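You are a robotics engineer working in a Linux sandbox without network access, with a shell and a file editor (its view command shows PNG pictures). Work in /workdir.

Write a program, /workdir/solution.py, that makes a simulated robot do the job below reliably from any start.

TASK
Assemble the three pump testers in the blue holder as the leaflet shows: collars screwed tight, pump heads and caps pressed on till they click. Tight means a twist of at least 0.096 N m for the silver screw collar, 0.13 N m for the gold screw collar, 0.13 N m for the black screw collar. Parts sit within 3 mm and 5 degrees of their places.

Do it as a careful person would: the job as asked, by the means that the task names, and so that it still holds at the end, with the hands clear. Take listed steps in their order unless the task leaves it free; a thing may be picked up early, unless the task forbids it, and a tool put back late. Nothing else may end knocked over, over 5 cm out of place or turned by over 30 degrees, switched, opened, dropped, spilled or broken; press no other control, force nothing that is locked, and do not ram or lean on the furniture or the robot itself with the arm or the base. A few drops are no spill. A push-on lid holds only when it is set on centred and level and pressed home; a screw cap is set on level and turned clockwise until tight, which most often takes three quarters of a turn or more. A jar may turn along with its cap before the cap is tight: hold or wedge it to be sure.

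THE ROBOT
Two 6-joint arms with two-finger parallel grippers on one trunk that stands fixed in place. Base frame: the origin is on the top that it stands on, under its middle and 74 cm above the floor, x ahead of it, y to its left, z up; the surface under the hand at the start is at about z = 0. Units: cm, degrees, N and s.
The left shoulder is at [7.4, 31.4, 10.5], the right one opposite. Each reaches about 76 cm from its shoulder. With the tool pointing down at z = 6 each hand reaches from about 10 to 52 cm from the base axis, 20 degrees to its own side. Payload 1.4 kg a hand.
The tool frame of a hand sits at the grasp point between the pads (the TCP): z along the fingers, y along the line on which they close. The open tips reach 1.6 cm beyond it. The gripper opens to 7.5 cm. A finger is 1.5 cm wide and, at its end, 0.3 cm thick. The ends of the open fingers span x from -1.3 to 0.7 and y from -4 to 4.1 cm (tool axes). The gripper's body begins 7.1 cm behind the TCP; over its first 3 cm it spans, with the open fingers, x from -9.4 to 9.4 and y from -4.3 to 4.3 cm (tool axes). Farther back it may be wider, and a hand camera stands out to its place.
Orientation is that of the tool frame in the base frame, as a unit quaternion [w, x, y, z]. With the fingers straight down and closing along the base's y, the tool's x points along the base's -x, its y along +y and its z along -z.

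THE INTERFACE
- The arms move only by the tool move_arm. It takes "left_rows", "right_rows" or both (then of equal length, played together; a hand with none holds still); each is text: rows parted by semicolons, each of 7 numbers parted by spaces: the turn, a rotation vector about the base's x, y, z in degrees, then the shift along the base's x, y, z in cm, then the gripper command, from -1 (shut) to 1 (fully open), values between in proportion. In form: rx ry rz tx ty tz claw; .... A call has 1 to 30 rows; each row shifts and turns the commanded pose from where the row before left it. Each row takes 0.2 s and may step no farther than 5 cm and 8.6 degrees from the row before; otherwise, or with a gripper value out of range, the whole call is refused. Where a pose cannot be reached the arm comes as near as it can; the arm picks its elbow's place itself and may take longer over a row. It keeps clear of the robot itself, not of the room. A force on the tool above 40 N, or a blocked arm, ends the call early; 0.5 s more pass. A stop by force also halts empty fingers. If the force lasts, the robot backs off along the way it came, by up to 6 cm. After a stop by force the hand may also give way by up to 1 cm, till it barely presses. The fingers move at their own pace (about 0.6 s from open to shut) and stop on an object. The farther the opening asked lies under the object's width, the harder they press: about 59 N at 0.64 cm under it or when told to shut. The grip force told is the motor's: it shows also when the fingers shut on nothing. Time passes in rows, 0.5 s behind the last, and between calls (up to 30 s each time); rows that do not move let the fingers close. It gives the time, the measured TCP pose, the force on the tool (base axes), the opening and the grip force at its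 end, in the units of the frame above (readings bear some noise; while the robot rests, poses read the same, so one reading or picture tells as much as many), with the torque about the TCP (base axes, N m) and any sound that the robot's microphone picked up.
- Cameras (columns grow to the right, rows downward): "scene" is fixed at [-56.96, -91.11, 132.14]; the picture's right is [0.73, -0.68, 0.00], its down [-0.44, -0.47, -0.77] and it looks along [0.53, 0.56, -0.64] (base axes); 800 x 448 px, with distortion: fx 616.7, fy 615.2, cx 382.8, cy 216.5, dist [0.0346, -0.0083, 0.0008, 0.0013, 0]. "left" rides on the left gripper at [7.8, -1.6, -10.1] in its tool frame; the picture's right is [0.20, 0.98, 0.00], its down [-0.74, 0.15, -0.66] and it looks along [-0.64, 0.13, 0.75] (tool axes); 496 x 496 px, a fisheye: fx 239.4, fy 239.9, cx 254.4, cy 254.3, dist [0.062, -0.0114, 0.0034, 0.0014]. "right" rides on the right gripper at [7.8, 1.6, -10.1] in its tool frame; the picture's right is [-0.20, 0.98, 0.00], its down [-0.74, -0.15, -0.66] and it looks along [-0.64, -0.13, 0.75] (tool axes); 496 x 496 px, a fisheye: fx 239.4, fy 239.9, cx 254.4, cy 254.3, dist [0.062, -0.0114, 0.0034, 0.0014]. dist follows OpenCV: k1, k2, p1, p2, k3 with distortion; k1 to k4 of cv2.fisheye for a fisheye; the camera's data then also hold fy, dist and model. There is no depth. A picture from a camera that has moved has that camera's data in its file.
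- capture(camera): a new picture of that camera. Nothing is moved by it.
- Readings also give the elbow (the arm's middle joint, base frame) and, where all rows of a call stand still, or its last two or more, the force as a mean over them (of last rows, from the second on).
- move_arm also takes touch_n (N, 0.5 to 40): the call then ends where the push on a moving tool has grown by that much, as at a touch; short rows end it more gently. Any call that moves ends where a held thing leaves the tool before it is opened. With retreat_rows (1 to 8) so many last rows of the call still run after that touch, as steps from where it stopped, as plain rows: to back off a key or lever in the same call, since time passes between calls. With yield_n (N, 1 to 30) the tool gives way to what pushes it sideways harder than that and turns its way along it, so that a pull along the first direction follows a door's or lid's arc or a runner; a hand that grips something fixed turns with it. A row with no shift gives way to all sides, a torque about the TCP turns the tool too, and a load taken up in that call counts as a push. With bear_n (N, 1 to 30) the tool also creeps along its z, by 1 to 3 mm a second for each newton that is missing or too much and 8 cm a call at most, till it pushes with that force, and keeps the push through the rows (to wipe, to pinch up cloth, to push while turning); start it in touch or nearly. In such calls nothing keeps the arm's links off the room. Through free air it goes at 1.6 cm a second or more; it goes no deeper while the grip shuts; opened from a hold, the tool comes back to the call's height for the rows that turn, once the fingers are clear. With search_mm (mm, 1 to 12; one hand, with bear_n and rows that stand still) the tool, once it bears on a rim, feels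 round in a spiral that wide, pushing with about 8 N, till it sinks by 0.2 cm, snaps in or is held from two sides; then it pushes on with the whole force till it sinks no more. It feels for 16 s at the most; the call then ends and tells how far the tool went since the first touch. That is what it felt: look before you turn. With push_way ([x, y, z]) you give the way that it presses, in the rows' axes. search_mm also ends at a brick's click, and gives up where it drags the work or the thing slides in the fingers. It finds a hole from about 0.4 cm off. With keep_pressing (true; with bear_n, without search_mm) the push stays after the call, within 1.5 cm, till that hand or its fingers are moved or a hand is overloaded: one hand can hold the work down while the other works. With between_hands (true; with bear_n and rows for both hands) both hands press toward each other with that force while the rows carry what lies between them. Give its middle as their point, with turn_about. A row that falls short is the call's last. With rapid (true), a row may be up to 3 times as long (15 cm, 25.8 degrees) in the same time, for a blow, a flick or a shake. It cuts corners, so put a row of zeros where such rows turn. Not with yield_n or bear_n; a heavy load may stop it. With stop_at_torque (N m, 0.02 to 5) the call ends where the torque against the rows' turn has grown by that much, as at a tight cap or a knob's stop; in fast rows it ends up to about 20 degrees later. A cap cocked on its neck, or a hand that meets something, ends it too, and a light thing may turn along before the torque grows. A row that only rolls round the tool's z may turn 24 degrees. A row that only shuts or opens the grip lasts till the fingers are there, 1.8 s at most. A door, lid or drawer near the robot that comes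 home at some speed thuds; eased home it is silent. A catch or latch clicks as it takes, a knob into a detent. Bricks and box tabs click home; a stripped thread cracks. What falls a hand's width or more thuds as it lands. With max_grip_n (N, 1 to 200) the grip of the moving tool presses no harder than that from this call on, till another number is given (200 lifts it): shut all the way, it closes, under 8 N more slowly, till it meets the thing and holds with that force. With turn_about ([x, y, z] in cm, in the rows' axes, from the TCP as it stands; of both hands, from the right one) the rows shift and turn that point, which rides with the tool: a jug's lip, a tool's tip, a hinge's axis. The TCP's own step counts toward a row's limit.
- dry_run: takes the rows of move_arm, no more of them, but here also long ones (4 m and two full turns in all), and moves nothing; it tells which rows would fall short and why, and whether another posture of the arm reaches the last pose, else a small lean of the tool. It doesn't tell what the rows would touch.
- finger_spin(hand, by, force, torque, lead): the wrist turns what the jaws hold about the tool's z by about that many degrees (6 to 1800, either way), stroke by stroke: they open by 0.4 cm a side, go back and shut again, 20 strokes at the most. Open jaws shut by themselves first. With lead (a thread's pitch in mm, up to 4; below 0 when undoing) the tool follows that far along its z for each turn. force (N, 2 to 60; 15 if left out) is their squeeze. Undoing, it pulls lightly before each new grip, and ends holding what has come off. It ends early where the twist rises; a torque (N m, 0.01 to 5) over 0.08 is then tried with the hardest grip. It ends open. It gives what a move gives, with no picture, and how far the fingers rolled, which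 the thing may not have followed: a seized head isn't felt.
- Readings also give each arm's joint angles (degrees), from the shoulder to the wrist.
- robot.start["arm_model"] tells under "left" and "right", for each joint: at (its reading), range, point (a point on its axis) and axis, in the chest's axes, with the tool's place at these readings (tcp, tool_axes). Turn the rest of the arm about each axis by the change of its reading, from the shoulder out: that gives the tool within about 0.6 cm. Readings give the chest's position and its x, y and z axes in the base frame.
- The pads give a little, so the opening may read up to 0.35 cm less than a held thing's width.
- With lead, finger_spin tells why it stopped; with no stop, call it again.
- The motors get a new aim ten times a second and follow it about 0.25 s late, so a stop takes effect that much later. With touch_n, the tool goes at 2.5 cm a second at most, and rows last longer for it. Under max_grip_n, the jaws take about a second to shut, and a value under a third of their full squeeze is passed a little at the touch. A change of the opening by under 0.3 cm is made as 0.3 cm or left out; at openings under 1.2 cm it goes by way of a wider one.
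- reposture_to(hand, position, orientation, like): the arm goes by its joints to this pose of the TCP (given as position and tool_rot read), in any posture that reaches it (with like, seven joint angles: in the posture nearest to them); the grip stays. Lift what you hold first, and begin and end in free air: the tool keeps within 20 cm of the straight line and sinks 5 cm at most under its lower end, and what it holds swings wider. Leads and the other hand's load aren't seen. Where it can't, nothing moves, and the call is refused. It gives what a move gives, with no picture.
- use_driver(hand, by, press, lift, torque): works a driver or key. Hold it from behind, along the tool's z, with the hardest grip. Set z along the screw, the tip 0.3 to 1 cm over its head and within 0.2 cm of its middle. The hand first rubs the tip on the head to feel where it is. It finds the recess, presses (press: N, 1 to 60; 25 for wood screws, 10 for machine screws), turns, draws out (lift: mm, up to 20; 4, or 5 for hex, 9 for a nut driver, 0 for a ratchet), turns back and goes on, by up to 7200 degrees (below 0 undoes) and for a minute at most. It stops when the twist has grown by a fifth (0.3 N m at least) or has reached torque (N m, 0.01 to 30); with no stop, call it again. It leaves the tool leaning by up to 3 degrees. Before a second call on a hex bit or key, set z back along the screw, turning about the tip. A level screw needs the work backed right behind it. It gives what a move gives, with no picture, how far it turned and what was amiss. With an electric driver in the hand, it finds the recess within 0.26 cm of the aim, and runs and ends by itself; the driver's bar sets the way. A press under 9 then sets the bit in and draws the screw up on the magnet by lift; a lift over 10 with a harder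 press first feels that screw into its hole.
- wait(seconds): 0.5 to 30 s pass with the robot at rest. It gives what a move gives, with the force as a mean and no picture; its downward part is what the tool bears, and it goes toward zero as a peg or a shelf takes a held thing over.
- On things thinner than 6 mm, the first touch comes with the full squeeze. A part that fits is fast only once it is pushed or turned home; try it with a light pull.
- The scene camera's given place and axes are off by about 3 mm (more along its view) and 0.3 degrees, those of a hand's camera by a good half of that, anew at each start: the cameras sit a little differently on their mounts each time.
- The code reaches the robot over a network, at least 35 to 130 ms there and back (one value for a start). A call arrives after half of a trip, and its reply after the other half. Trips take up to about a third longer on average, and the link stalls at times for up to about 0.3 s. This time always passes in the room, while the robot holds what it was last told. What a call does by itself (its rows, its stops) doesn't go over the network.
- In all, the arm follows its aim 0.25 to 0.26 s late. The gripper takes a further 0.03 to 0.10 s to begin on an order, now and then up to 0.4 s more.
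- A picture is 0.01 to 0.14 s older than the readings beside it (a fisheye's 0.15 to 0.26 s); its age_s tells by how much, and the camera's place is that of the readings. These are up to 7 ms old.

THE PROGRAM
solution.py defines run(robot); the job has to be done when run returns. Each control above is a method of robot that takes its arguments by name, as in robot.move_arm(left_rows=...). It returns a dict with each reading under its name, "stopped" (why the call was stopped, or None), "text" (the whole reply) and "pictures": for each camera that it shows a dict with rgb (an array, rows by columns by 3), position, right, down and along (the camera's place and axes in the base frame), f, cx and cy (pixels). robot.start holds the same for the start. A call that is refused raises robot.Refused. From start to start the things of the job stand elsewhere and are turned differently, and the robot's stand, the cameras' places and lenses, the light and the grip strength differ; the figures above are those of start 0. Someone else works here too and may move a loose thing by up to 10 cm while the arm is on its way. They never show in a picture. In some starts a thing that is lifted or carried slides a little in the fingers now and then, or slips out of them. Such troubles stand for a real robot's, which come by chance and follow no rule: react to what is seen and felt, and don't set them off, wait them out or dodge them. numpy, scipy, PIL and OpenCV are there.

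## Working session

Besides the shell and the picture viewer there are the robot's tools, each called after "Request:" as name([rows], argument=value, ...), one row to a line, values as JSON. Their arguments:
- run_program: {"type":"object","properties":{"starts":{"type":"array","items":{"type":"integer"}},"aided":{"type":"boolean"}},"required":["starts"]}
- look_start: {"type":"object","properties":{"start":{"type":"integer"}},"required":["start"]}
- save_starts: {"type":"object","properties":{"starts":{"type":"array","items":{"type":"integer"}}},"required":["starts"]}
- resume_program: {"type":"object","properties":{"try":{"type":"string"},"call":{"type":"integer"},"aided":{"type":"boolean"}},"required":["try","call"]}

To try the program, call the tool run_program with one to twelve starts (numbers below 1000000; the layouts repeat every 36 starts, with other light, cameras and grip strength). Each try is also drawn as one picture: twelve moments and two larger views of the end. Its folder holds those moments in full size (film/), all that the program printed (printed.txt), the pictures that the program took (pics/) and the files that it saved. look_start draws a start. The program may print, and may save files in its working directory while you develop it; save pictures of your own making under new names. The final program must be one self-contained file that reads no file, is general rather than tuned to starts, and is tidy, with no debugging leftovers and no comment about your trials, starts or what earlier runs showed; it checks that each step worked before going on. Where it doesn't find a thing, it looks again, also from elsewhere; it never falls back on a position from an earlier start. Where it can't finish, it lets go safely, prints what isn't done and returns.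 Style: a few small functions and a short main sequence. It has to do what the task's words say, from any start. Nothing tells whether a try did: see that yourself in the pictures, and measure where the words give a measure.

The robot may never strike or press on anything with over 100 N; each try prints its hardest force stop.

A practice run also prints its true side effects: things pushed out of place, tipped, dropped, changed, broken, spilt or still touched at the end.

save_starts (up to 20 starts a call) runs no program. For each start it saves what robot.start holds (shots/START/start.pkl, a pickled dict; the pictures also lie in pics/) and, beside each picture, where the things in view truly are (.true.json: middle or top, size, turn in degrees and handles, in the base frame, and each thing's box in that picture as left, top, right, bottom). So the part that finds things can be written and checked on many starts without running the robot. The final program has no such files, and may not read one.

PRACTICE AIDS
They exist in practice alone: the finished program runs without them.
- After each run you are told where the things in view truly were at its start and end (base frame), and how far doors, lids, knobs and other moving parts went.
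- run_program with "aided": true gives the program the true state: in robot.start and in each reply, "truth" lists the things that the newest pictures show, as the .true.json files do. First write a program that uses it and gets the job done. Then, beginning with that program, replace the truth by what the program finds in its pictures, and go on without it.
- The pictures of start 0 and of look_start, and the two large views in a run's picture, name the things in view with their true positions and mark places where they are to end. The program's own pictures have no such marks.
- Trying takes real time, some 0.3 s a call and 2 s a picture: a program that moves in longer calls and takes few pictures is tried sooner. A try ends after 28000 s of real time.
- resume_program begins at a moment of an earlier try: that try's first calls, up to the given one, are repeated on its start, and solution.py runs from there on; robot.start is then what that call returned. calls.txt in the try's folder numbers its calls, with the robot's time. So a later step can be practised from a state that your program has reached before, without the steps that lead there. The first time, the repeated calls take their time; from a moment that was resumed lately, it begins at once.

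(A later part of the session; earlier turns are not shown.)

```bash
cd /workdir; cat src/c_cell.py
```

```text
# ---------------------------------------------------------------- the work station

@dataclass(frozen=True)
class Tester:
    """Sizes of the parts of one tester, and where its pocket and its pump are."""
    bottle: str
    colour: str
    pump: str
    pocket_y: float
    rack_y: float
    width: float
    height: float
    pump_length: float
    neck: float
    collar: float
    head: float
    twist: float


TESTERS = (Tester("serum", "silver", "short", 8.5, 25, 3.0, 8.2, 9.9, 1.8, 2.45, 1.5, 0.096),
           Tester("foundation", "gold", "medium", 0.0, 37, 3.5, 9.2, 10.9, 2.1, 2.75, 1.65, 0.13),
           Tester("cleanser", "black", "long", -8.5, 31, 4.2, 10.6, 12.3, 2.4, 3.05, 1.8, 0.13))

# The holder's frame lies on the table under its middle pocket; the pump rack is bolted beside it.
HOLDER_TOP, POCKET_FLOOR, RACK_X, RACK_TOP = 3.2, 0.6, 6.4, 10.7
HOLDER_FACE = (-4.83, 3.61, -13.02, 13.02)
HOLDER_MARKS = np.vstack([outline(rectangle(*HOLDER_FACE, HOLDER_TOP), (14, 40, 14, 40))] + [
    outline(rectangle(-s, s, t.pocket_y - s, t.pocket_y + s, HOLDER_TOP), [7] * 4, -1)
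    for t in TESTERS for s in [t.width / 2 + 0.04]])
HOLDER_CORNERS = grid(HOLDER_FACE[:2], HOLDER_FACE[2:], (POCKET_FLOOR, HOLDER_TOP))
LEAN = turn(1, 30 * DEG)
LEAFLET = [Solid(vec(7.6, 0, 13.2), vec(0.3, 21, 15.3), 0, LEAN), box((0, -21, 0), (19.3, 21, 0.4)),
           box((9, -13, 0), (17, 13, 14))]
STATION = [box((-4.87, -13, 0), (3.66, 13, HOLDER_TOP)), box((-4.87, -15.3, 0), (3.66, 15.3, 0.3)),
           box((-3.6, -14.9, 0), (2.4, 14.9, 0.8)), box((4.3, 21.4, 9.5), (8.5, 40.6, RACK_TOP)),
           box((4.4, 21.9, 0), (8.4, 22.8, 10)), box((4.4, 39.2, 0), (8.4, 40.1, 10)),
           box((4.1, 19.7, 0), (8.6, 42.3, 0.3)), box((5.6, 20, 0), (7.2, 42, 0.8)),
           Solid(vec(21.1, 23, 13.2), vec(0.3, 21, 15.3), 0, LEAN.T), box((9.3, 2, 0), (28.6, 44, 0.25))]
STATION += [Solid(vec(16.2, y, 10), vec(1.8, 0.3, 10.6), 0, turn(1, 0.26)) for y in (10.4, 35.6)]
IRONING_BOARD = [box((-10, 60.5, 0), (28, 120, 14.5)), box((-4, 76, 0), (30, 88, 29))]
LEEWAY = 0.25  # by how much a hold may come closer to things than their rough shapes allow
TABLE_PATCHES = (21, 0, 99), (2, 0, 15), (2, 70, 25), (2, -70, 25)  # near edge, middle and half width


class Cell:
    """What the robot knows: its arms, what stands fixed on the table, and the parts."""

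    def __init__(self, robot):
        self.robot = robot
        self.arms = [Arm(robot, name) for name in SIDE]
        self.holder, self.leaflet, self.stand = None, None, np.zeros(3)  # poses (x, y, yaw) on the table
        self.parts, self.views = [], []
        self.tried = []  # rows (part's name, arm, tool's place, tool's axes) of the holds used so far
        self.leeway = LEEWAY
        self.unknown_height = 11  # how high things whose place is not known may stand on the table

    def frame(self, holder=None):
        x, y, yaw = self.holder if holder is None else holder
        return vec(x, y, 0), turn(2, yaw)

    def furniture(self, arm=None):
        """What stands fixed, but for the arm's own column; a leaflet not found yet counts wherever it may be."""
        solids = [solid.moved(*self.frame(self.stand)) for solid in STAND]
        solids += [solid.moved(*self.frame()) for solid in STATION + IRONING_BOARD]
        solids += [post(*other.shoulder[:2], COLUMN, 0.5 if other is arm else 14) for other in self.arms]
        leaflets = [self.leaflet] if self.leaflet is not None else [vec(34.5, self.holder[1] - y, 0) for y in (20, 29)]
        return solids + [solid.moved(*self.frame(leaflet)) for leaflet in leaflets for solid in LEAFLET]

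    def solids(self, arm, without=()):
        """All that an arm has to keep clear of; the other arm counts as parked."""
        other = self.arms[arm is self.arms[0]]
        centres, radii = arm_balls(other.shoulder, parked(other.side)[None], vec(-1, 0, -6, 11)[None])
        balls = [post(*c[:2], r, c[2] + r, c[2] - r) for c, r in zip(centres[0, ::2], radii[::2])]
        unknown = [box((x, y - w, 0), (70, y + w, self.unknown_height)) for x, y, w in TABLE_PATCHES if self.unknown_height]
        return self.furniture(arm) + unknown + self.part_solids([arm.part, *without]) + balls

    def part_solids(self, without=()):
        return [solid for part in self.parts if part.p is not None and part not in without for solid in part.solids()]

    def go(self, arm, p, R):
        """Parks the other arm and takes this one to a pose."""
        self.park(self.arms[arm is self.arms[0]])
        arm.travel(p, R, self.solids(arm))

    def park(self, arm):
        if not arm.is_parked:
            arm.travel(*forward(arm.shoulder, parked(arm.side)), self.solids(arm))


def top_view(view, image, xs, ys, z):
    """An image as seen from above on the level plane z; rows go with x and columns with y."""
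    return sample(image, view.project(np.stack(np.broadcast_arrays(xs[:, None], ys, z), -1)))


def find_holder(cell):
    """Leans the arms back, which lifts them off the table, and looks round for the holder's blue top."""
    xs, ys = np.arange(10, 50, 0.25), np.arange(-55, 55, 0.25)
    blue = np.zeros((len(xs), len(ys)), np.float32)
    for arm in cell.arms:
        arm.swing(arm.aim - vec(0, 28, 0, 0, 0, 0) * DEG)
    for bearing in (-40, -10, 20):
        for arm in cell.arms:
            arm.swing(vec(bearing * arm.side, -42, 120, 55, 90, 0) * DEG)
            view = arm.look()
            blue = np.maximum(blue, top_view(view, np.float32(blueness(view.rgb) > 0.08), xs, ys, 2.6))
        cover = cv2.blur(blue, (104, 36))
        i, j = np.unravel_index(cv2.GaussianBlur(cover, (0, 0), 3).argmax(), cover.shape)
        if cover[i, j] > 0.6:
            cell.holder = vec(xs[i] + 0.6, ys[j], 0)
            break
    for arm in cell.arms:
        arm.swing(parked(arm.side))
    if cell.holder is None:
        raise Hopeless("the blue holder is not to be seen")


def in_camera(marks, R, t):
    return (marks - np.array([t, np.zeros(3), np.zeros(3)])) @ R


def nudged(view, x):
    return view.R @ exp(x[:3]), view.t + x[3:]


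def fit_blue_patch(cell, view, sigma):
    """Nudges a view's pose till the holder's outline covers the blue patch in the picture."""
    p, R = cell.frame()
    _, labels, stats, middles = cv2.connectedComponentsWithStats(np.uint8(cv2.blur(blueness(view.rgb), (3, 3)) > 0.1))
    if len(stats) < 2:
        return np.zeros(6)
    best = 1 + np.argmax(stats[1:, 4] / (1 + (norm(middles[1:] - view.project(p + 3 * UP)) / 50) ** 2))
    border = max(cv2.findContours(np.uint8(labels == best), cv2.RETR_EXTERNAL, cv2.CHAIN_APPROX_NONE)[0], key=len)
    rays = view.rays(border[::4, 0])

    def outside(x):
        Rc, t = nudged(view, x)
        corners = unit((HOLDER_CORNERS @ R.T + p - t) @ Rc)
        hull = corners[cv2.convexHull(np.float32(corners[:, :2] / corners[:, 2:]), returnPoints=False)[:, 0]]
        sides = unit(np.cross(hull, np.roll(hull, 1, 0)))
        return 120 * (rays @ (sides.T * np.sign(sides @ corners.mean(0)))).min(1)

    x = np.zeros(6)
    for robust in (20, 5, 1):
        x = solve(outside, x, sigma, np.zeros(6), robust, 5)[0]
    return x


def fit_holder(cell, view, sigma, x=np.zeros(6), reaches=(4, 2.5, 2.5)):
    """Nudges a view's pose onto the edges of the holder's top; gives the nudge and the edge points that fit."""
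    p, R = cell.frame()
    marks = HOLDER_MARKS @ R.T + np.array([p, np.zeros(3), np.zeros(3)])
    marks = marks[visible(view, marks[:, 0], cell.part_solids())]
    if len(marks) < 30:
        return x, []
    for reach in reaches:
        at, normal = edge_normals(view, in_camera(marks, *nudged(view, x)))
        colours = profiles(view.rgb, at, normal, reach)
        top = np.median(colours[:, -8:], 1)
        change = norm(colours - top[:, None])
        offset, strength = steepest((change[:, :-6] - change[:, 6:])[:, 5:-5], reach)
        good = (strength > 4) & (blueness(top) > 0.08)
        edges = np.c_[(marks[:, 0] - p) @ R, at + offset[:, None] * normal, normal][good]
        x = solve(lambda x: edge_misses(view, *nudged(view, x), edges, (p, R)) / 0.4,
                  x, sigma, np.zeros(6), reach / 2.5, 3)[0]
    return x, edges[np.abs(edge_misses(view, *nudged(view, x), edges, (p, R))) < 0.6]


def edge_misses(view, Rc, t, edges, frame):
    """Pixels by which points of a thing miss their edges; rows of `edges` are (point, pixel, normal)."""
    seen = view.lens((edges[:, :3] @ frame[1].T + frame[0] - t) @ Rc)
    return ((seen - edges[:, 3:5]) * edges[:, 5:]).sum(1)


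def behind(solids, eye, points):
    """Which points are hidden from an eye by solids."""
    line = points[None] if eye is None else eye + np.linspace(0.1, 0.97, 40)[:, None, None] * (points - eye)
    hidden = np.zeros(len(points), bool)
    for solid in solids:
        hidden |= (solid.distance(line) < 0.15).any(0)
    return hidden


def past_hand(arm, width, X):
    """Which points (in the frame of the arm's camera) are in the picture and not behind the hand."""
    t, M = arm.camera_mount()
    balls = hand_balls(arm.side, width)[len(BOOM):]
    centres = (balls[:, :3] - t) @ M
    apart = np.arccos(np.clip(unit(X) @ unit(centres).T, -1, 1)) - np.arcsin(balls[:, 3] / norm(centres))
    framed = (unit(X)[..., 2] > 0.45) & (np.abs(unit(X)[..., :2]).max(-1) < 0.815)
    return framed & ((apart > 0.015) | (norm(X)[..., None] < norm(centres) - balls[:, 3])).all(-1)


def visible(view, points, hiding):
    return past_hand(view.arm, view.width, (points - view.t) @ view.R) & ~behind(hiding, view.t, points)


def matching_rays(views):
    """Rows (i, j, ray in view i, ray in view j) for the features that pairs of views share."""
    features, rows = [], [np.zeros((0, 8))]
    for view in views:
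        grey = cv2.cvtColor(np.uint8(view.rgb), cv2.COLOR_RGB2GRAY)
        points, looks = cv2.SIFT_create(600, contrastThreshold=0.02).detectAndCompute(grey, None)
        rays = view.rays(np.array([point.pt for point in points]) - 0.25)
        clear = past_hand(view.arm, view.width, 60 * rays)
        features.append((rays[clear], unit(looks[clear])))
    for i, j in combinations(range(len(views)), 2):
        unlike = 1 - features[i][1] @ features[j][1].T
        best, second = np.partition(unlike, 1, 1)[:, :2].T
        a, b = features[i][0], features[j][0][unlike.argmin(1)]
        u, v = a @ views[i].R.T, b @ views[j].R.T
        good = (best < 0.56 * second) & (np.abs(skew(u, v, views[i].t - views[j].t)) < 1.5 * DEG) & ((u * v).sum(1) > 0.7)
        if good.sum() >= 4:
            rows.append(np.c_[np.tile([i, j], (len(a), 1)), a, b][good][:40])
    return np.vstack(rows)


def skew(u, v, baseline):
    """The angle by which rays from two eyes miss each other."""
    a, b = np.cross(unit(baseline), u), np.cross(unit(baseline), v)
    return (a * v).sum(1) / np.sqrt((a * a + b * b).sum(1) + 1e-9)


def calibrate(cell, matches=np.zeros((0, 8))):
    """Fits both arms' calibrations and the holder's pose to its edges and to matching features."""
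    motors = np.array([view.motors for view in cell.views])
    i, j = matches[:, :2].T.astype(int)

    def cameras(x):
        Rc, t = np.zeros((len(motors), 3, 3)), np.zeros((len(motors), 3))
        for arm, calibration in zip(cell.arms, x[3:].reshape(2, -1)):
            own = np.array([view.arm is arm for view in cell.views])
            Rc[own], t[own] = arm.camera(motors[own], calibration)
        return Rc, t

    def misses(x):
        Rc, t = cameras(x)
        u, v = (np.einsum("nij,nj->ni", Rc[k], ray) for k, ray in ((i, matches[:, 2:5]), (j, matches[:, 5:])))
        return np.concatenate([skew(u, v, t[i] - t[j]) / (0.3 * DEG)] + [
            edge_misses(view, Rc[k], t[k], view.edges[::3], cell.frame(x[:3])) / 1.2
            for k, view in enumerate(cell.views) if len(view.edges)])

    x = np.r_[cell.holder, cell.arms[0].calibration, cell.arms[1].calibration]
    sigma = np.r_[2, 2, 0.3 * DEG, CALIBRATION_SIGMA, CALIBRATION_SIGMA]
    for robust in (30, 4, 1):
        x = solve(misses, x, sigma, np.r_[x[:2], 0, CALIBRATION_MEAN, CALIBRATION_MEAN], robust, 2)[0]
    cell.holder = x[:3]
    for arm, calibration in zip(cell.arms, x[3:].reshape(2, -1)):
        arm.calibration = calibration
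    for view, Rc, t in zip(cell.views, *cameras(x)):
        view.R, view.t = Rc, t


def sight_holder(cell, view):
    """Finds the holder's edges in a picture taken from a pose that may be well off."""
    sigma = np.repeat([3 * DEG, 1.2], 3)
    fits = [fit_holder(cell, view, sigma, x, (8, 5, 3, 2.5, 2.5))[1] for x in (np.zeros(6), fit_blue_patch(cell, view, sigma))]
    edges = max(fits, key=len)
    view.edges = edges if len(edges) >= 120 else []
    return len(view.edges) > 0


def viewpoints(cell, arm, margin, useful):
    """Free tool poses at random for which `useful` holds, with the poses of the camera there."""
    r, bearing, z, yaw, tilt = RANDOM.uniform((14, -1.75, 13, -1.7, -0.1), (60, 1.75, 36, 1.7, 1.2), (40000, 5)).T
    p = np.c_[r * np.cos(bearing), r * np.sin(bearing), z] + arm.shoulder * vec(1, 1, 0)
    R = attitude(bearing + yaw, tilt)
    t, M = arm.camera_mount()
    poses = p, R, R @ M, p + R @ t
    kept = np.flatnonzero(arm.slack(inverse(arm.shoulder, p, R)) > 3 * DEG)
    kept = kept[useful(poses[2][kept], poses[3][kept])][:1200]
    kept = kept[arm.clearance(inverse(arm.shoulder, p[kept], R[kept]), cell.solids(arm)) > margin] if len(kept) else kept
    return [values[kept] for values in poses]


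def calibrate_arm(cell, arm, wanted=6):
    """Looks at the holder from postures as unlike each other as can be."""
    centre, axes = cell.frame()
    corners = HOLDER_CORNERS[1::2] @ axes.T + centre

    def shows_holder(Rc, t):
        rays = unit((corners - t[:, None]) @ Rc)
        return ((rays[..., 2] > 0.58) & (rays[..., 1] < -0.13)).all(1) & (t[:, 2] > 0.5 * norm(t - centre))

    p, R, _, t = viewpoints(cell, arm, 3.4, shows_holder)
    distance = norm(t - centre)
    q = inverse(arm.shoulder, p, R) * vec(1, 1, 1, 1, 1, 0.6)
    novelty, seen = np.full(len(q), 1.5), 0
    for _ in range(2 * wanted if len(q) else 0):
        i = np.argmax(novelty - 0.03 * distance)
        novelty = np.minimum(novelty, norm(q - q[i]))
        cell.go(arm, p[i], R[i])
        cell.views.append(arm.look())
        if sight_holder(cell, cell.views[-1]):
            seen += 1
            calibrate(cell)
        if seen == wanted:
            break
    if seen < 3:
        raise Trouble(f"the {arm.name} camera cannot make out the holder")


def table_points(cell, arm):
    """Points all over the arm's half of the table."""
    points = grid(np.arange(2, 52, 3.0), cell.holder[1] + np.arange(-57, 56, 3.0), [1.0])
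    return points[points[:, 1] * arm.side > -4]


def sight(arm, Rc, t, points):
    """How well points show (0 to 1) from poses of an arm's camera, if only its hand is in the way."""
    X = (points - t[:, None]) @ Rc
    rays = unit(X)
    clear = (rays[..., 1] < -0.12) & (rays[..., 2] > 0.52) & (np.abs(rays[..., :2]).max(-1) < 0.8)
    return clear * np.clip((t[:, None, 2] / norm(X) - 0.35) * 3, 0, 1) * np.clip((62 - norm(X)) / 25, 0, 1)


def survey(cell, arm, points, views):
    """Adds to the views till they show the points well from two sides, as far as the arm can."""
    fixed = cell.furniture() + cell.part_solids()
    points = points[~behind(fixed, None, points)]
    p, R, Rc, t = viewpoints(cell, arm, 2.6, lambda Rc, t: sight(arm, Rc, t, points[::9]).sum(1) > 0.5)
    quality = sight(arm, Rc, t, points)
    for _ in range(8 if len(p) else 0):
        need = np.full(len(points), 2.2)
        for view in views:
            need -= sight(view.arm, view.R[None], view.t[None], points)[0] * ~behind(fixed, view.t, points)
        apart = np.min([norm(t - view.t) for view in views], 0, initial=10) / 10
        gain = np.minimum(quality, np.maximum(need, 0)) @ np.maximum(need, 0) * apart
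        i = np.argmax(gain)
        if gain[i] < 0.015 * len(points):
            break
        quality[i] = 0
        cell.go(arm, p[i], R[i])
        views.append(arm.look())
```

Request:
run_program(starts=[162,163,164,165,166,167,168,169,170,171,172,173], aided=true)

```text
start 162: the program ran to its end; ended at 824 s after 528 calls; force stops 0; side effects: none; picture: runs/045_start162/film.png
truly, at the start (base frame, cm): serum tester bottle middle [11.3, -8.7, 4.1], turned -57.0 degrees; short dip tube pump middle [38.0, 43.0, 8.5], turned -90.0 degrees; foundation tester bottle middle [32.7, -35.1, 4.6], turned -17.0 degrees; medium dip tube pump middle [38.0, 55.0, 8.0], turned -90.0 degrees; cleanser tester bottle middle [31.9, -14.2, 5.3], turned -167.0 degrees; long dip tube pump middle [38.0, 49.0, 7.3], turned -90.0 degrees; silver screw collar middle [24.4, 9.0, 0.9], turned 127.0 degrees; silver pump head middle [23.9, 27.0, 0.8], turned 106.0 degrees; silver rimmed cap middle [14.0, 41.4, 1.4], turned -117.0 degrees; gold screw collar middle [36.9, -2.4, 0.9], turned -7.0 degrees; gold pump head middle [27.1, 38.3, 0.8], turned -128.0 degrees; gold rimmed cap middle [29.9, 46.6, 1.6], turned -66.0 degrees; black screw collar middle [28.5, -26.2, 0.9], turned 126.0 degrees; black pump head middle [38.5, 12.8, 0.8], turned 175.0 degrees; black rimmed cap middle [11.6, 3.1, 1.8], turned 142.0 degrees; tester leaflet middle [54.0, -3.3, 13.3], turned -92.0 degrees
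truly, at the end (base frame, cm): serum tester bottle middle [31.7, 26.5, 4.7], turned 90.0 degrees; short dip tube pump middle [38.0, 43.0, 8.5], turned -90.0 degrees; foundation tester bottle middle [31.6, 18.0, 5.2], turned 88.0 degrees; medium dip tube pump middle [38.0, 55.0, 8.0], turned -90.0 degrees; cleanser tester bottle middle [31.6, 9.5, 5.9], turned -90.0 degrees; long dip tube pump middle [38.0, 49.0, 7.3], turned -90.0 degrees; silver screw collar middle [25.3, 7.8, 0.9], turned 103.0 degrees; silver pump head middle [23.9, 27.0, 0.8], turned 106.0 degrees; silver rimmed cap middle [14.0, 41.4, 1.4], turned -117.0 degrees; gold screw collar middle [36.9, -2.4, 0.9], turned -7.0 degrees; gold pump head middle [27.1, 38.3, 0.8], turned -128.0 degrees; gold rimmed cap middle [29.9, 46.6, 1.6], turned -66.0 degrees; black screw collar middle [28.5, -26.2, 0.9], turned 126.0 degrees; black pump head middle [38.5, 12.8, 0.8], turned 175.0 degrees; carton leaflet middle [50.6, 41.0, 13.3], turned 90.0 degrees
[525 819] serum bottle OK 
[525 819] foundation bottle OK 
[525 819] cleanser bottle OK 
[528 824] Not done: serum pump, foundation pump, cleanser pump, serum collar, foundation collar, cleanser collar, serum head, foundation head, cleanser head, serum cap, foundation cap, cleanser cap
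[528 824] sbo0 cbo1 fbo0 cpu 127

start 163: the program ran to its end; ended at 1115 s after 704 calls; force stops 0; side effects: pt cover serum on the floor; pt bottle foundation was dropped, not set down; pt bottle cleanser was dropped, not set down; pt bottle serum was dropped, not set down; picture: runs/045_start163/film.png
truly, at the start (base frame, cm): serum tester bottle middle [21.0, -18.0, 4.1], turned -156.0 degrees; short dip tube pump middle [38.0, 38.0, 8.5], turned -90.0 degrees; foundation tester bottle middle [33.9, -39.7, 4.6], turned 45.0 degrees; medium dip tube pump middle [38.0, 50.0, 8.0], turned -90.0 degrees; cleanser tester bottle middle [31.0, -15.8, 5.3], turned -156.0 degrees; long dip tube pump middle [38.0, 44.0, 7.3], turned -90.0 degrees; silver screw collar middle [10.7, -9.3, 0.9], turned -125.0 degrees; silver pump head middle [29.2, 32.5, 0.8], turned 1.0 degrees; silver rimmed cap middle [16.9, 9.5, 1.4], turned 87.0 degrees; gold screw collar middle [27.9, -22.4, 0.9], turned 170.0 degrees; gold pump head middle [22.6, 34.9, 0.8], turned 28.0 degrees; gold rimmed cap middle [15.0, 16.7, 1.6], turned -100.0 degrees; black screw collar middle [13.9, 0.2, 0.9], turned 141.0 degrees; black pump head middle [19.5, 24.1, 0.8], turned 162.0 degrees; black rimmed cap middle [34.2, -28.4, 1.8], turned 40.0 degrees; tester leaflet middle [53.4, -10.0, 13.3], turned -90.0 degrees
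truly, at the end (base frame, cm): serum tester bottle middle [31.6, 21.5, 4.7], turned 89.0 degrees; foundation tester bottle middle [31.6, 13.0, 5.2], turned 90.0 degrees; medium dip tube pump middle [38.0, 50.0, 8.0], turned -90.0 degrees; cleanser tester bottle middle [31.6, 4.5, 5.9], turned 89.0 degrees; long dip tube pump middle [38.0, 44.0, 7.3], turned -90.0 degrees; silver screw collar middle [10.7, -9.3, 0.9], turned -125.0 degrees; silver pump head middle [29.2, 32.5, 0.8], turned 1.0 degrees; gold screw collar middle [22.6, -22.9, 0.9], turned 165.0 degrees; gold pump head middle [22.6, 34.9, 0.8], turned 28.0 degrees; black screw collar middle [13.9, 0.2, 0.9], turned 141.0 degrees; black pump head middle [19.5, 24.1, 0.8], turned 162.0 degrees; black rimmed cap middle [34.2, -28.4, 1.8], turned 40.0 degrees; carton leaflet middle [50.6, 36.0, 13.3], turned 90.0 degrees
[701 1108] serum bottle OK 
[701 1108] foundation bottle OK 
[701 1108] cleanser bottle OK 
[704 1115] Not done: serum pump, foundation pump, cleanser pump, serum collar, foundation collar, cleanser collar, serum head, foundation head, cleanser head, serum cap, foundation cap, cleanser cap
[704 1115] cbo0 sbo0 fbo1 cpu 242

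start 164: the program ran to its end; ended at 845 s after 527 calls; force stops 0; side effects: none; picture: runs/045_start164/film.png
truly, at the start (base frame, cm): serum tester bottle middle [25.5, -31.2, 4.1], turned 74.0 degrees; short dip tube pump middle [38.0, 33.0, 8.5], turned -90.0 degrees; foundation tester bottle middle [32.3, -22.7, 4.6], turned -59.0 degrees; medium dip tube pump middle [38.0, 45.0, 8.0], turned -90.0 degrees; cleanser tester bottle middle [21.0, 9.1, 5.3], turned 24.0 degrees; long dip tube pump middle [38.0, 39.0, 7.3], turned -90.0 degrees; silver screw collar middle [30.8, -31.4, 0.9], turned -28.0 degrees; silver pump head middle [13.6, 17.7, 0.8], turned -75.0 degrees; silver rimmed cap middle [8.9, 43.2, 1.4], turned 35.0 degrees; gold screw collar middle [20.5, -5.0, 0.9], turned -76.0 degrees; gold pump head middle [25.2, 38.3, 0.8], turned -176.0 degrees; gold rimmed cap middle [9.2, 10.5, 1.6], turned 127.0 degrees; black screw collar middle [16.6, 1.7, 0.9], turned 76.0 degrees; black pump head middle [21.4, 25.7, 0.8], turned -4.0 degrees; black rimmed cap middle [27.6, -13.9, 1.8], turned 109.0 degrees; tester leaflet middle [53.4, -15.0, 13.3], turned -90.0 degrees
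truly, at the end (base frame, cm): serum tester bottle middle [31.7, 16.5, 4.7], turned -90.0 degrees; foundation tester bottle middle [31.6, 8.0, 5.2], turned 91.0 degrees; medium dip tube pump middle [38.0, 45.0, 8.0], turned -90.0 degrees; cleanser tester bottle middle [31.6, -0.4, 5.9], turned -90.0 degrees; long dip tube pump middle [38.0, 39.0, 7.3], turned -90.0 degrees; silver screw collar middle [30.8, -31.4, 0.9], turned -28.0 degrees; silver pump head middle [13.6, 17.7, 0.8], turned -75.0 degrees; silver rimmed cap middle [8.9, 43.2, 1.4], turned 35.0 degrees; gold screw collar middle [20.5, -5.0, 0.9], turned -76.0 degrees; gold pump head middle [25.2, 38.3, 0.8], turned -176.0 degrees; gold rimmed cap middle [9.2, 10.5, 1.6], turned 127.0 degrees; black screw collar middle [15.7, -6.1, 1.5], turned 56.0 degrees; black pump head middle [21.4, 25.7, 0.8], turned -4.0 degrees; black rimmed cap middle [12.2, -26.7, 1.7], turned -151.0 degrees; carton leaflet middle [50.6, 31.0, 13.3], turned 90.0 degrees
[524 838] serum bottle OK 
[524 838] foundation bottle OK 
[524 838] cleanser bottle OK 
[527 845] Not done: serum pump, foundation pump, cleanser pump, serum collar, foundation collar, cleanser collar, serum head, foundation head, cleanser head, serum cap, foundation cap, cleanser cap
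[527 845] fbo0 cbo0 sbo0 cpu 143

start 165: the program ran to its end; ended at 726 s after 488 calls; force stops 0; side effects: none; picture: runs/045_start165/film.png
truly, at the start (base frame, cm): serum tester bottle middle [15.2, -13.5, 4.1], turned -112.0 degrees; foundation tester bottle middle [23.1, -13.5, 4.6], turned -84.0 degrees; medium dip tube pump middle [38.0, 45.0, 8.0], turned -90.0 degrees; cleanser tester bottle middle [25.3, -33.3, 5.3], turned -70.0 degrees; long dip tube pump middle [38.0, 39.0, 7.3], turned -90.0 degrees; silver screw collar middle [20.5, 1.8, 0.9], turned -54.0 degrees; silver pump head middle [14.2, 24.7, 0.8], turned 1.0 degrees; silver rimmed cap middle [11.0, 5.7, 1.4], turned 56.0 degrees; gold screw collar middle [13.3, 13.6, 0.9], turned 159.0 degrees; gold rimmed cap middle [34.1, 56.4, 1.6], turned 120.0 degrees; black screw collar middle [47.1, -41.9, 0.9], turned -3.0 degrees; black pump head middle [25.5, 28.3, 0.8], turned -179.0 degrees; black rimmed cap middle [21.9, 11.2, 1.8], turned 18.0 degrees; tester leaflet middle [46.0, -15.0, 13.3], turned -97.0 degrees; carton leaflet middle [50.6, 31.0, 13.3], turned 90.0 degrees; eye cream box middle [71.0, -28.5, 1.7], turned 90.0 degrees
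truly, at the end (base frame, cm): short dip tube pump middle [38.0, 33.0, 8.5], turned -90.0 degrees; foundation tester bottle middle [31.6, 8.0, 5.2], turned -89.0 degrees; medium dip tube pump middle [38.0, 45.0, 8.0], turned -90.0 degrees; cleanser tester bottle middle [31.6, -0.5, 5.9], turned -91.0 degrees; long dip tube pump middle [38.0, 39.0, 7.3], turned -90.0 degrees; silver screw collar middle [20.5, 1.8, 0.9], turned -54.0 degrees; silver rimmed cap middle [11.0, 5.7, 1.4], turned 56.0 degrees; gold screw collar middle [13.3, 13.6, 0.9], turned 159.0 degrees; gold rimmed cap middle [34.1, 56.4, 1.6], turned 120.0 degrees; black screw collar middle [47.1, -41.9, 0.9], turned -3.0 degrees; black pump head middle [25.5, 28.3, 0.8], turned -179.0 degrees; carton leaflet middle [50.6, 31.0, 13.3], turned 90.0 degrees; tester leaflet middle [46.0, -15.0, 13.3], turned -97.0 degrees
truly, parts that move: brown shipping carton back top flap turns from 90 (shut) to 0 (open) degrees: 0 at the start, 0 to 0 on the way, 0 at the end; brown shipping carton front top flap turns from 90 (shut) to 0 (open) degrees: 0 at the start, 0 to 0 on the way, 0 at the end; brown shipping carton left top flap turns from 90 (shut) to 0 (open) degrees: 0 at the start, 0 to 0 on the way, 0 at the end
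[485 720] serum bottle OK 
[485 720] foundation bottle OK 
[485 720] cleanser bottle OK 
[488 726] Not done: serum pump, foundation pump, cleanser pump, serum collar, foundation collar, cleanser collar, serum head, foundation head, cleanser head, serum cap, foundation cap, cleanser cap
[488 726] sbo0 fbo0 cbo0 cpu 104

start 166: the program ran to its end; ended at 782 s after 511 calls; force stops 0; side effects: none; picture: runs/045_start166/film.png
truly, at the start (base frame, cm): serum tester bottle middle [7.9, -5.2, 4.1], turned -36.0 degrees; short dip tube pump middle [38.0, 33.0, 8.5], turned -90.0 degrees; foundation tester bottle middle [30.3, -16.5, 4.6], turned 45.0 degrees; medium dip tube pump middle [38.0, 45.0, 8.0], turned -90.0 degrees; cleanser tester bottle middle [16.4, 2.8, 5.3], turned 72.0 degrees; long dip tube pump middle [38.0, 39.0, 7.3], turned -90.0 degrees; silver screw collar middle [33.7, -31.5, 0.9], turned 10.0 degrees; silver pump head middle [18.4, 39.0, 0.8], turned -87.0 degrees; silver rimmed cap middle [19.0, 44.7, 1.4], turned -175.0 degrees; gold screw collar middle [22.4, -5.8, 0.9], turned 170.0 degrees; gold pump head middle [29.8, 31.2, 0.8], turned -28.0 degrees; gold rimmed cap middle [23.5, 26.4, 1.6], turned 105.0 degrees; black screw collar middle [30.1, -25.7, 0.9], turned 110.0 degrees; black pump head middle [21.0, 12.5, 0.8], turned -33.0 degrees; black rimmed cap middle [15.1, -12.6, 1.8], turned 98.0 degrees; tester leaflet middle [53.4, -15.0, 13.3], turned -90.0 degrees
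truly, at the end (base frame, cm): serum tester bottle middle [31.6, 16.6, 4.7], turned 90.0 degrees; short dip tube pump middle [38.0, 33.0, 8.5], turned -90.0 degrees; foundation tester bottle middle [31.6, 8.0, 5.2], turned 91.0 degrees; medium dip tube pump middle [38.0, 45.0, 8.0], turned -90.0 degrees; cleanser tester bottle middle [31.6, -0.4, 5.9], turned 90.0 degrees; long dip tube pump middle [38.0, 39.0, 7.3], turned -90.0 degrees; silver screw collar middle [33.7, -31.5, 0.9], turned 10.0 degrees; silver pump head middle [18.4, 39.0, 0.8], turned -87.0 degrees; silver rimmed cap middle [19.0, 44.7, 1.4], turned -175.0 degrees; gold screw collar middle [22.4, -5.8, 0.9], turned 170.0 degrees; black screw collar middle [30.1, -25.7, 0.9], turned 110.0 degrees; black rimmed cap middle [15.1, -12.6, 1.8], turned 98.0 degrees; carton leaflet middle [50.6, 31.0, 13.3], turned 90.0 degrees
truly, parts that move: brown shipping carton left top flap turns from 90 (shut) to 0 (open) degrees: 0 at the start, 0 to 0 on the way, 0 at the end
[508 775] serum bottle OK 
[508 775] foundation bottle OK 
[508 775] cleanser bottle OK 
[511 782] Not done: serum pump, foundation pump, cleanser pump, serum collar, foundation collar, cleanser collar, serum head, foundation head, cleanser head, serum cap, foundation cap, cleanser cap
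[511 782] fbo0 cbo1 sbo0 cpu 115

start 167: the program ran to its end; ended at 762 s after 478 calls; force stops 0; side effects: none; picture: runs/045_start167/film.png
truly, at the start (base frame, cm): serum tester bottle middle [19.4, -42.8, 4.1], turned 75.0 degrees; short dip tube pump middle [38.0, 13.0, 8.5], turned -90.0 degrees; foundation tester bottle middle [31.6, -33.3, 4.6], turned 151.0 degrees; medium dip tube pump middle [38.0, 25.0, 8.0], turned -90.0 degrees; cleanser tester bottle middle [21.5, -53.5, 5.3], turned -136.0 degrees; long dip tube pump middle [38.0, 19.0, 7.3], turned -90.0 degrees; silver pump head middle [29.0, 21.4, 0.8], turned -45.0 degrees; silver rimmed cap middle [27.0, 8.5, 1.4], turned 178.0 degrees; gold screw collar middle [18.9, -2.7, 0.9], turned 74.0 degrees; gold pump head middle [30.1, 26.4, 0.8], turned -54.0 degrees; gold rimmed cap middle [21.1, 15.8, 1.6], turned 67.0 degrees; black screw collar middle [22.7, -17.4, 0.9], turned 3.0 degrees; black pump head middle [18.5, -8.7, 0.8], turned 49.0 degrees; black rimmed cap middle [9.6, -14.4, 1.8], turned -83.0 degrees; tester leaflet middle [54.0, -36.2, 13.3], turned -90.0 degrees; carton leaflet middle [50.6, 11.0, 13.3], turned 90.0 degrees
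truly, at the end (base frame, cm): serum tester bottle middle [31.6, -3.5, 4.7], turned 90.0 degrees; short dip tube pump middle [38.0, 13.0, 8.5], turned -90.0 degrees; foundation tester bottle middle [31.7, -12.0, 5.2], turned -90.0 degrees; medium dip tube pump middle [38.0, 25.0, 8.0], turned -90.0 degrees; cleanser tester bottle middle [31.6, -20.5, 5.9], turned -91.0 degrees; long dip tube pump middle [38.0, 19.0, 7.3], turned -90.0 degrees; silver screw collar middle [18.8, -22.9, 0.9], turned -110.0 degrees; silver pump head middle [29.0, 21.4, 0.8], turned -45.0 degrees; silver rimmed cap middle [27.0, 8.5, 1.4], turned 178.0 degrees; gold pump head middle [30.1, 26.4, 0.8], turned -54.0 degrees; black screw collar middle [22.7, -17.4, 0.9], turned 3.0 degrees; black rimmed cap middle [9.6, -14.4, 1.8], turned -83.0 degrees; tester leaflet middle [54.0, -36.2, 13.3], turned -90.0 degrees
truly, parts that move: brown shipping carton front top flap turns from 90 (shut) to 0 (open) degrees: 0 at the start, 0 to 0 on the way, 0 at the end; brown shipping carton back top flap turns from 90 (shut) to 0 (open) degrees: 0 at the start, 0 to 0 on the way, 0 at the end; brown shipping carton left top flap turns from 90 (shut) to 0 (open) degrees: 0 at the start, 0 to 0 on the way, 0 at the end
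[475 755] serum bottle OK 
[475 755] foundation bottle OK 
[475 755] cleanser bottle OK 
[478 762] Not done: serum pump, foundation pump, cleanser pump, serum collar, foundation collar, cleanser collar, serum head, foundation head, cleanser head, serum cap, foundation cap, cleanser cap
[478 762] sbo0 fbo10 cbo0 cpu 103

start 168: the program ran to its end; ended at 755 s after 510 calls; force stops 0; side effects: none; picture: runs/045_start168/film.png
truly, at the start (base frame, cm): serum tester bottle middle [20.9, -19.5, 4.1], turned 139.0 degrees; foundation tester bottle middle [33.0, -26.8, 4.6], turned -3.0 degrees; medium dip tube pump middle [38.0, 35.0, 8.0], turned -90.0 degrees; cleanser tester bottle middle [35.1, -48.3, 5.3], turned 153.0 degrees; long dip tube pump middle [38.0, 29.0, 7.3], turned -90.0 degrees; silver screw collar middle [32.1, -33.1, 0.9], turned 58.0 degrees; silver pump head middle [20.5, 9.3, 0.8], turned -54.0 degrees; silver rimmed cap middle [7.9, 16.3, 1.4], turned 119.0 degrees; gold screw collar middle [17.7, -37.8, 0.9], turned 91.0 degrees; gold pump head middle [26.8, 17.5, 0.8], turned 158.0 degrees; gold rimmed cap middle [27.8, 36.1, 1.6], turned 13.0 degrees; black screw collar middle [23.5, -26.2, 0.9], turned -22.0 degrees; black pump head middle [13.9, 11.8, 0.8], turned -92.0 degrees; black rimmed cap middle [16.7, -6.1, 1.8], turned -129.0 degrees; tester leaflet middle [55.1, -24.3, 13.3], turned -90.0 degrees; carton leaflet middle [50.6, 21.0, 13.3], turned 90.0 degrees
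truly, at the end (base frame, cm): serum tester bottle middle [31.6, 6.5, 4.7], turned 89.0 degrees; short dip tube pump middle [38.0, 23.0, 8.5], turned -90.0 degrees; foundation tester bottle middle [31.6, -2.0, 5.2], turned -91.0 degrees; medium dip tube pump middle [38.0, 35.0, 8.0], turned -90.0 degrees; cleanser tester bottle middle [31.6, -10.5, 5.9], turned 91.0 degrees; long dip tube pump middle [38.0, 29.0, 7.3], turned -90.0 degrees; silver screw collar middle [26.2, -28.2, 0.9], turned 64.0 degrees; silver pump head middle [20.5, 9.3, 0.8], turned -54.0 degrees; silver rimmed cap middle [7.9, 16.3, 1.4], turned 119.0 degrees; gold screw collar middle [17.7, -37.8, 0.9], turned 91.0 degrees; gold pump head middle [26.8, 17.5, 0.8], turned 158.0 degrees; gold rimmed cap middle [27.8, 36.1, 1.6], turned 13.0 degrees; black screw collar middle [23.5, -26.2, 0.9], turned -22.0 degrees; carton leaflet middle [50.6, 21.0, 13.3], turned 90.0 degrees
[507 749] serum bottle OK 
[507 749] foundation bottle OK 
[507 749] cleanser bottle OK 
[510 755] Not done: serum pump, foundation pump, cleanser pump, serum collar, foundation collar, cleanser collar, serum head, foundation head, cleanser head, serum cap, foundation cap, cleanser cap
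[510 755] sbo2 fbo0 cbo3 cpu 117

start 169: the program ran to its end; ended at 808 s after 520 calls; force stops 0; side effects: none; picture: runs/045_start169/film.png
truly, at the start (base frame, cm): serum tester bottle middle [7.0, -6.5, 4.1], turned 8.0 degrees; short dip tube pump middle [38.0, 43.0, 8.5], turned -90.0 degrees; foundation tester bottle middle [31.7, -15.0, 4.6], turned 98.0 degrees; medium dip tube pump middle [38.0, 55.0, 8.0], turned -90.0 degrees; cleanser tester bottle middle [24.3, -2.9, 5.3], turned 128.0 degrees; long dip tube pump middle [38.0, 49.0, 7.3], turned -90.0 degrees; silver screw collar middle [44.4, -32.0, 0.9], turned -144.0 degrees; silver pump head middle [11.9, 9.9, 0.8], turned -52.0 degrees; silver rimmed cap middle [23.0, 17.2, 1.4], turned 109.0 degrees; gold screw collar middle [26.3, -18.8, 0.9], turned -173.0 degrees; gold pump head middle [25.4, 38.9, 0.8], turned -33.0 degrees; gold rimmed cap middle [15.0, 44.0, 1.6], turned -160.0 degrees; black screw collar middle [21.1, -25.3, 0.9], turned 108.0 degrees; black pump head middle [14.2, 26.7, 0.8], turned 155.0 degrees; black rimmed cap middle [11.5, 0.4, 1.8], turned -153.0 degrees; carton leaflet middle [50.6, 41.0, 13.3], turned 90.0 degrees
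truly, at the end (base frame, cm): serum tester bottle middle [31.6, 26.5, 4.7], turned 90.0 degrees; foundation tester bottle middle [31.6, 18.0, 5.2], turned -89.0 degrees; medium dip tube pump middle [38.0, 55.0, 8.0], turned -90.0 degrees; cleanser tester bottle middle [31.6, 9.5, 5.9], turned -90.0 degrees; long dip tube pump middle [38.0, 49.0, 7.3], turned -90.0 degrees; silver screw collar middle [44.4, -32.0, 0.9], turned -144.0 degrees; silver pump head middle [7.4, 11.8, 0.8], turned 172.0 degrees; silver rimmed cap middle [23.0, 17.2, 1.4], turned 109.0 degrees; gold pump head middle [25.4, 38.9, 0.8], turned -33.0 degrees; gold rimmed cap middle [15.0, 44.0, 1.6], turned -160.0 degrees; black screw collar middle [21.1, -25.3, 0.9], turned 108.0 degrees; black pump head middle [14.2, 26.7, 0.8], turned 155.0 degrees; black rimmed cap middle [11.5, 0.4, 1.8], turned -153.0 degrees; carton leaflet middle [50.6, 41.0, 13.3], turned 90.0 degrees
truly, parts that move: brown shipping carton front top flap turns from 90 (shut) to 0 (open) degrees: 0 at the start, 0 to 0 on the way, 0 at the end
[517 801] serum bottle OK 
[517 801] foundation bottle OK 
[517 801] cleanser bottle OK 
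[520 808] Not done: serum pump, foundation pump, cleanser pump, serum collar, foundation collar, cleanser collar, serum head, foundation head, cleanser head, serum cap, foundation cap, cleanser cap
[520 808] cbo5 fbo1 sbo0 cpu 134

start 170: the program ran to its end; ended at 843 s after 532 calls; force stops 0; side effects: none; picture: runs/045_start170/film.png
truly, at the start (base frame, cm): serum tester bottle middle [23.3, -3.5, 4.1], turned -11.0 degrees; short dip tube pump middle [38.0, 43.0, 8.5], turned -90.0 degrees; foundation tester bottle middle [12.6, -8.6, 4.6], turned 76.0 degrees; medium dip tube pump middle [38.0, 55.0, 8.0], turned -90.0 degrees; cleanser tester bottle middle [36.5, -4.7, 5.3], turned -144.0 degrees; long dip tube pump middle [38.0, 49.0, 7.3], turned -90.0 degrees; silver screw collar middle [34.7, -15.7, 0.9], turned -122.0 degrees; silver pump head middle [11.4, 23.7, 0.8], turned 169.0 degrees; silver rimmed cap middle [19.5, 30.7, 1.4], turned -161.0 degrees; gold screw collar middle [15.7, 11.4, 0.9], turned 78.0 degrees; gold pump head middle [15.3, 46.4, 0.8], turned 96.0 degrees; gold rimmed cap middle [20.3, 20.6, 1.6], turned 40.0 degrees; black screw collar middle [17.7, -18.1, 0.9], turned -41.0 degrees; black pump head middle [23.0, 40.8, 0.8], turned -46.0 degrees; black rimmed cap middle [27.8, -20.2, 1.8], turned 173.0 degrees; tester leaflet middle [51.7, -2.8, 13.3], turned -90.0 degrees
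truly, at the end (base frame, cm): serum tester bottle middle [31.7, 26.5, 4.7], turned -90.0 degrees; short dip tube pump middle [38.0, 43.0, 8.5], turned -90.0 degrees; foundation tester bottle middle [31.6, 18.0, 5.2], turned 90.0 degrees; medium dip tube pump middle [38.0, 55.0, 8.0], turned -90.0 degrees; cleanser tester bottle middle [31.7, 9.5, 5.9], turned -90.0 degrees; long dip tube pump middle [38.0, 49.0, 7.3], turned -90.0 degrees; silver screw collar middle [34.7, -15.7, 0.9], turned -122.0 degrees; silver pump head middle [11.4, 23.7, 0.8], turned 169.0 degrees; silver rimmed cap middle [19.5, 30.7, 1.4], turned -161.0 degrees; gold screw collar middle [15.6, 10.7, 0.9], turned 80.0 degrees; gold pump head middle [15.3, 46.4, 0.8], turned 96.0 degrees; gold rimmed cap middle [16.6, 14.5, 1.6], turned -63.0 degrees; black pump head middle [23.0, 40.8, 0.8], turned -46.0 degrees; black rimmed cap middle [27.8, -20.2, 1.8], turned 173.0 degrees; carton leaflet middle [51.6, 41.2, 13.3], turned 91.0 degrees
truly, parts that move: brown shipping carton left top flap turns from 90 (shut) to 0 (open) degrees: 0 at the start, 0 to 0 on the way, 0 at the end; brown shipping carton back top flap turns from 90 (shut) to 0 (open) degrees: 0 at the start, 0 to 0 on the way, 0 at the end
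[529 837] serum bottle OK 
[529 837] foundation bottle OK 
[529 837] cleanser bottle OK 
[532 842] Not done: serum pump, foundation pump, cleanser pump, serum collar, foundation collar, cleanser collar, serum head, foundation head, cleanser head, serum cap, foundation cap, cleanser cap
[532 842] sbo0 cbo0 fbo0 cpu 160

start 171: the program ran to its end; ended at 821 s after 561 calls; force stops 0; side effects: none; picture: runs/045_start171/film.png
truly, at the start (base frame, cm): serum tester bottle middle [37.6, -30.1, 4.1], turned 16.0 degrees; short dip tube pump middle [38.0, 33.0, 8.5], turned -90.0 degrees; foundation tester bottle middle [26.7, -11.8, 4.6], turned 148.0 degrees; medium dip tube pump middle [38.0, 45.0, 8.0], turned -90.0 degrees; cleanser tester bottle middle [37.7, -44.1, 5.3], turned -164.0 degrees; long dip tube pump middle [38.0, 39.0, 7.3], turned -90.0 degrees; silver screw collar middle [21.9, 8.0, 0.9], turned 135.0 degrees; silver pump head middle [18.6, 27.3, 0.8], turned 169.0 degrees; silver rimmed cap middle [17.6, 20.9, 1.4], turned -49.0 degrees; gold screw collar middle [35.4, -14.5, 0.9], turned 23.0 degrees; gold pump head middle [24.5, 44.2, 0.8], turned -62.0 degrees; gold rimmed cap middle [28.1, 30.4, 1.6], turned -38.0 degrees; black screw collar middle [10.1, -5.3, 0.9], turned -101.0 degrees; black pump head middle [28.0, 39.1, 0.8], turned 128.0 degrees; black rimmed cap middle [10.8, -13.3, 1.8], turned 102.0 degrees; tester leaflet middle [54.7, -20.3, 13.3], turned -91.0 degrees
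truly, at the end (base frame, cm): serum tester bottle middle [31.6, 16.5, 4.7], turned 90.0 degrees; short dip tube pump middle [38.0, 33.0, 8.5], turned -90.0 degrees; foundation tester bottle middle [31.6, 8.1, 5.2], turned -90.0 degrees; cleanser tester bottle middle [31.7, -0.5, 5.9], turned -90.0 degrees; long dip tube pump middle [38.0, 39.0, 7.3], turned -90.0 degrees; silver screw collar middle [21.9, 8.0, 0.9], turned 135.0 degrees; silver pump head middle [18.6, 27.3, 0.8], turned 169.0 degrees; silver rimmed cap middle [17.6, 20.9, 1.4], turned -49.0 degrees; gold screw collar middle [35.4, -14.5, 0.9], turned 23.0 degrees; gold pump head middle [24.5, 44.2, 0.8], turned -62.0 degrees; black screw collar middle [10.1, -5.3, 0.9], turned -101.0 degrees; black pump head middle [28.0, 39.1, 0.8], turned 128.0 degrees; black rimmed cap middle [10.8, -13.3, 1.8], turned 102.0 degrees; carton leaflet middle [50.6, 31.0, 13.3], turned 90.0 degrees
truly, parts that move: brown shipping carton back top flap turns from 90 (shut) to 0 (open) degrees: 0 at the start, 0 to 0 on the way, 0 at the end; brown shipping carton left top flap turns from 90 (shut) to 0 (open) degrees: 0 at the start, 0 to 0 on the way, 0 at the end; brown shipping carton front top flap turns from 90 (shut) to 0 (open) degrees: 0 at the start, 0 to 0 on the way, 0 at the end
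[558 814] serum bottle OK 
[558 814] foundation bottle OK 
[558 814] cleanser bottle OK 
[561 821] Not done: serum pump, foundation pump, cleanser pump, serum collar, foundation collar, cleanser collar, serum head, foundation head, cleanser head, serum cap, foundation cap, cleanser cap
[561 821] fbo1 cbo2 ! sbo2 cpu 116

start 172: the program ran to its end; ended at 947 s after 583 calls; force stops 0; side effects: pt cover cleanser on the floor; picture: runs/045_start172/film.png
truly, at the start (base frame, cm): serum tester bottle middle [16.4, 2.2, 4.1], turned 75.0 degrees; short dip tube pump middle [38.0, 33.0, 8.5], turned -90.0 degrees; foundation tester bottle middle [37.0, -34.0, 4.6], turned -27.0 degrees; medium dip tube pump middle [38.0, 45.0, 8.0], turned -90.0 degrees; cleanser tester bottle middle [8.7, -10.4, 5.3], turned -97.0 degrees; long dip tube pump middle [38.0, 39.0, 7.3], turned -90.0 degrees; silver screw collar middle [28.1, -11.1, 0.9], turned -27.0 degrees; silver pump head middle [14.1, 32.3, 0.8], turned 124.0 degrees; silver rimmed cap middle [27.2, 29.3, 1.4], turned -22.0 degrees; gold screw collar middle [23.0, 7.1, 0.9], turned -20.0 degrees; gold pump head middle [22.6, 13.9, 0.8], turned -136.0 degrees; gold rimmed cap middle [13.8, 13.2, 1.6], turned 6.0 degrees; black screw collar middle [28.8, -23.8, 0.9], turned 27.0 degrees; black pump head middle [31.2, 34.6, 0.8], turned 67.0 degrees; black rimmed cap middle [37.9, -21.7, 1.8], turned 25.0 degrees; tester leaflet middle [55.0, -18.0, 13.3], turned -90.0 degrees
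truly, at the end (base frame, cm): serum tester bottle middle [31.6, 16.5, 4.7], turned -90.0 degrees; short dip tube pump middle [38.0, 33.0, 8.5], turned -90.0 degrees; foundation tester bottle middle [31.6, 8.1, 5.2], turned -90.0 degrees; medium dip tube pump middle [38.0, 45.0, 8.0], turned -90.0 degrees; cleanser tester bottle middle [31.7, -0.4, 5.9], turned -90.0 degrees; long dip tube pump middle [38.0, 39.0, 7.3], turned -90.0 degrees; silver screw collar middle [28.1, -11.1, 0.9], turned -27.0 degrees; silver pump head middle [14.1, 32.3, 0.8], turned 124.0 degrees; silver rimmed cap middle [27.2, 29.3, 1.4], turned -22.0 degrees; gold screw collar middle [23.0, 7.1, 0.9], turned -20.0 degrees; gold pump head middle [22.6, 13.9, 0.8], turned -136.0 degrees; gold rimmed cap middle [13.8, 13.2, 1.6], turned 6.0 degrees; black screw collar middle [28.8, -23.8, 0.9], turned 27.0 degrees; black pump head middle [31.2, 34.6, 0.8], turned 67.0 degrees; carton leaflet middle [50.6, 31.0, 13.3], turned 90.0 degrees
[580 940] serum bottle OK 
[580 940] foundation bottle OK 
[580 940] cleanser bottle OK 
[583 946] Not done: serum pump, foundation pump, cleanser pump, serum collar, foundation collar, cleanser collar, serum head, foundation head, cleanser head, serum cap, foundation cap, cleanser cap
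[583 946] sbo0 fbo1 cbo0 cpu 152

start 173: the program ran to its end; ended at 801 s after 529 calls; force stops 0; side effects: pt cover cleanser on the floor; picture: runs/045_start173/film.png
truly, at the start (base frame, cm): serum tester bottle middle [19.5, -49.9, 4.1], turned -156.0 degrees; short dip tube pump middle [38.0, 13.0, 8.5], turned -90.0 degrees; foundation tester bottle middle [22.1, -33.9, 4.6], turned -170.0 degrees; medium dip tube pump middle [38.0, 25.0, 8.0], turned -90.0 degrees; cleanser tester bottle middle [32.8, -61.1, 5.3], turned -123.0 degrees; long dip tube pump middle [38.0, 19.0, 7.3], turned -90.0 degrees; silver screw collar middle [21.8, -23.1, 0.9], turned -143.0 degrees; silver pump head middle [13.7, -9.8, 0.8], turned -75.0 degrees; silver rimmed cap middle [19.9, -7.6, 1.4], turned -158.0 degrees; gold screw collar middle [35.3, -51.9, 0.9], turned -80.0 degrees; gold pump head middle [22.3, 6.8, 0.8], turned 94.0 degrees; gold rimmed cap middle [6.6, 10.3, 1.6], turned 161.0 degrees; black screw collar middle [27.4, -45.2, 0.9], turned 140.0 degrees; black pump head middle [26.8, 11.3, 0.8], turned -178.0 degrees; black rimmed cap middle [39.2, -41.4, 1.8], turned -169.0 degrees; tester leaflet middle [53.9, -35.8, 13.3], turned -90.0 degrees
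truly, at the end (base frame, cm): serum tester bottle middle [31.6, -3.4, 4.7], turned 90.0 degrees; foundation tester bottle middle [31.6, -12.0, 5.2], turned -90.0 degrees; cleanser tester bottle middle [31.6, -20.5, 5.9], turned 90.0 degrees; silver screw collar middle [21.8, -23.1, 0.9], turned -143.0 degrees; silver rimmed cap middle [19.9, -7.6, 1.4], turned -158.0 degrees; gold screw collar middle [35.3, -51.9, 0.9], turned -80.0 degrees; gold rimmed cap middle [6.6, 10.3, 1.6], turned 161.0 degrees; black screw collar middle [25.8, -47.6, 0.9], turned 141.0 degrees; black pump head middle [26.8, 11.3, 0.8], turned -178.0 degrees; tester leaflet middle [53.9, -35.8, 13.3], turned -90.0 degrees
[526 793] serum bottle OK 
[526 793] foundation bottle OK 
[526 793] cleanser bottle OK 
[529 801] Not done: serum pump, foundation pump, cleanser pump, serum collar, foundation collar, cleanser collar, serum head, foundation head, cleanser head, serum cap, foundation cap, cleanser cap
[529 801] sbo0 fbo1 cbo4 cpu 143
```

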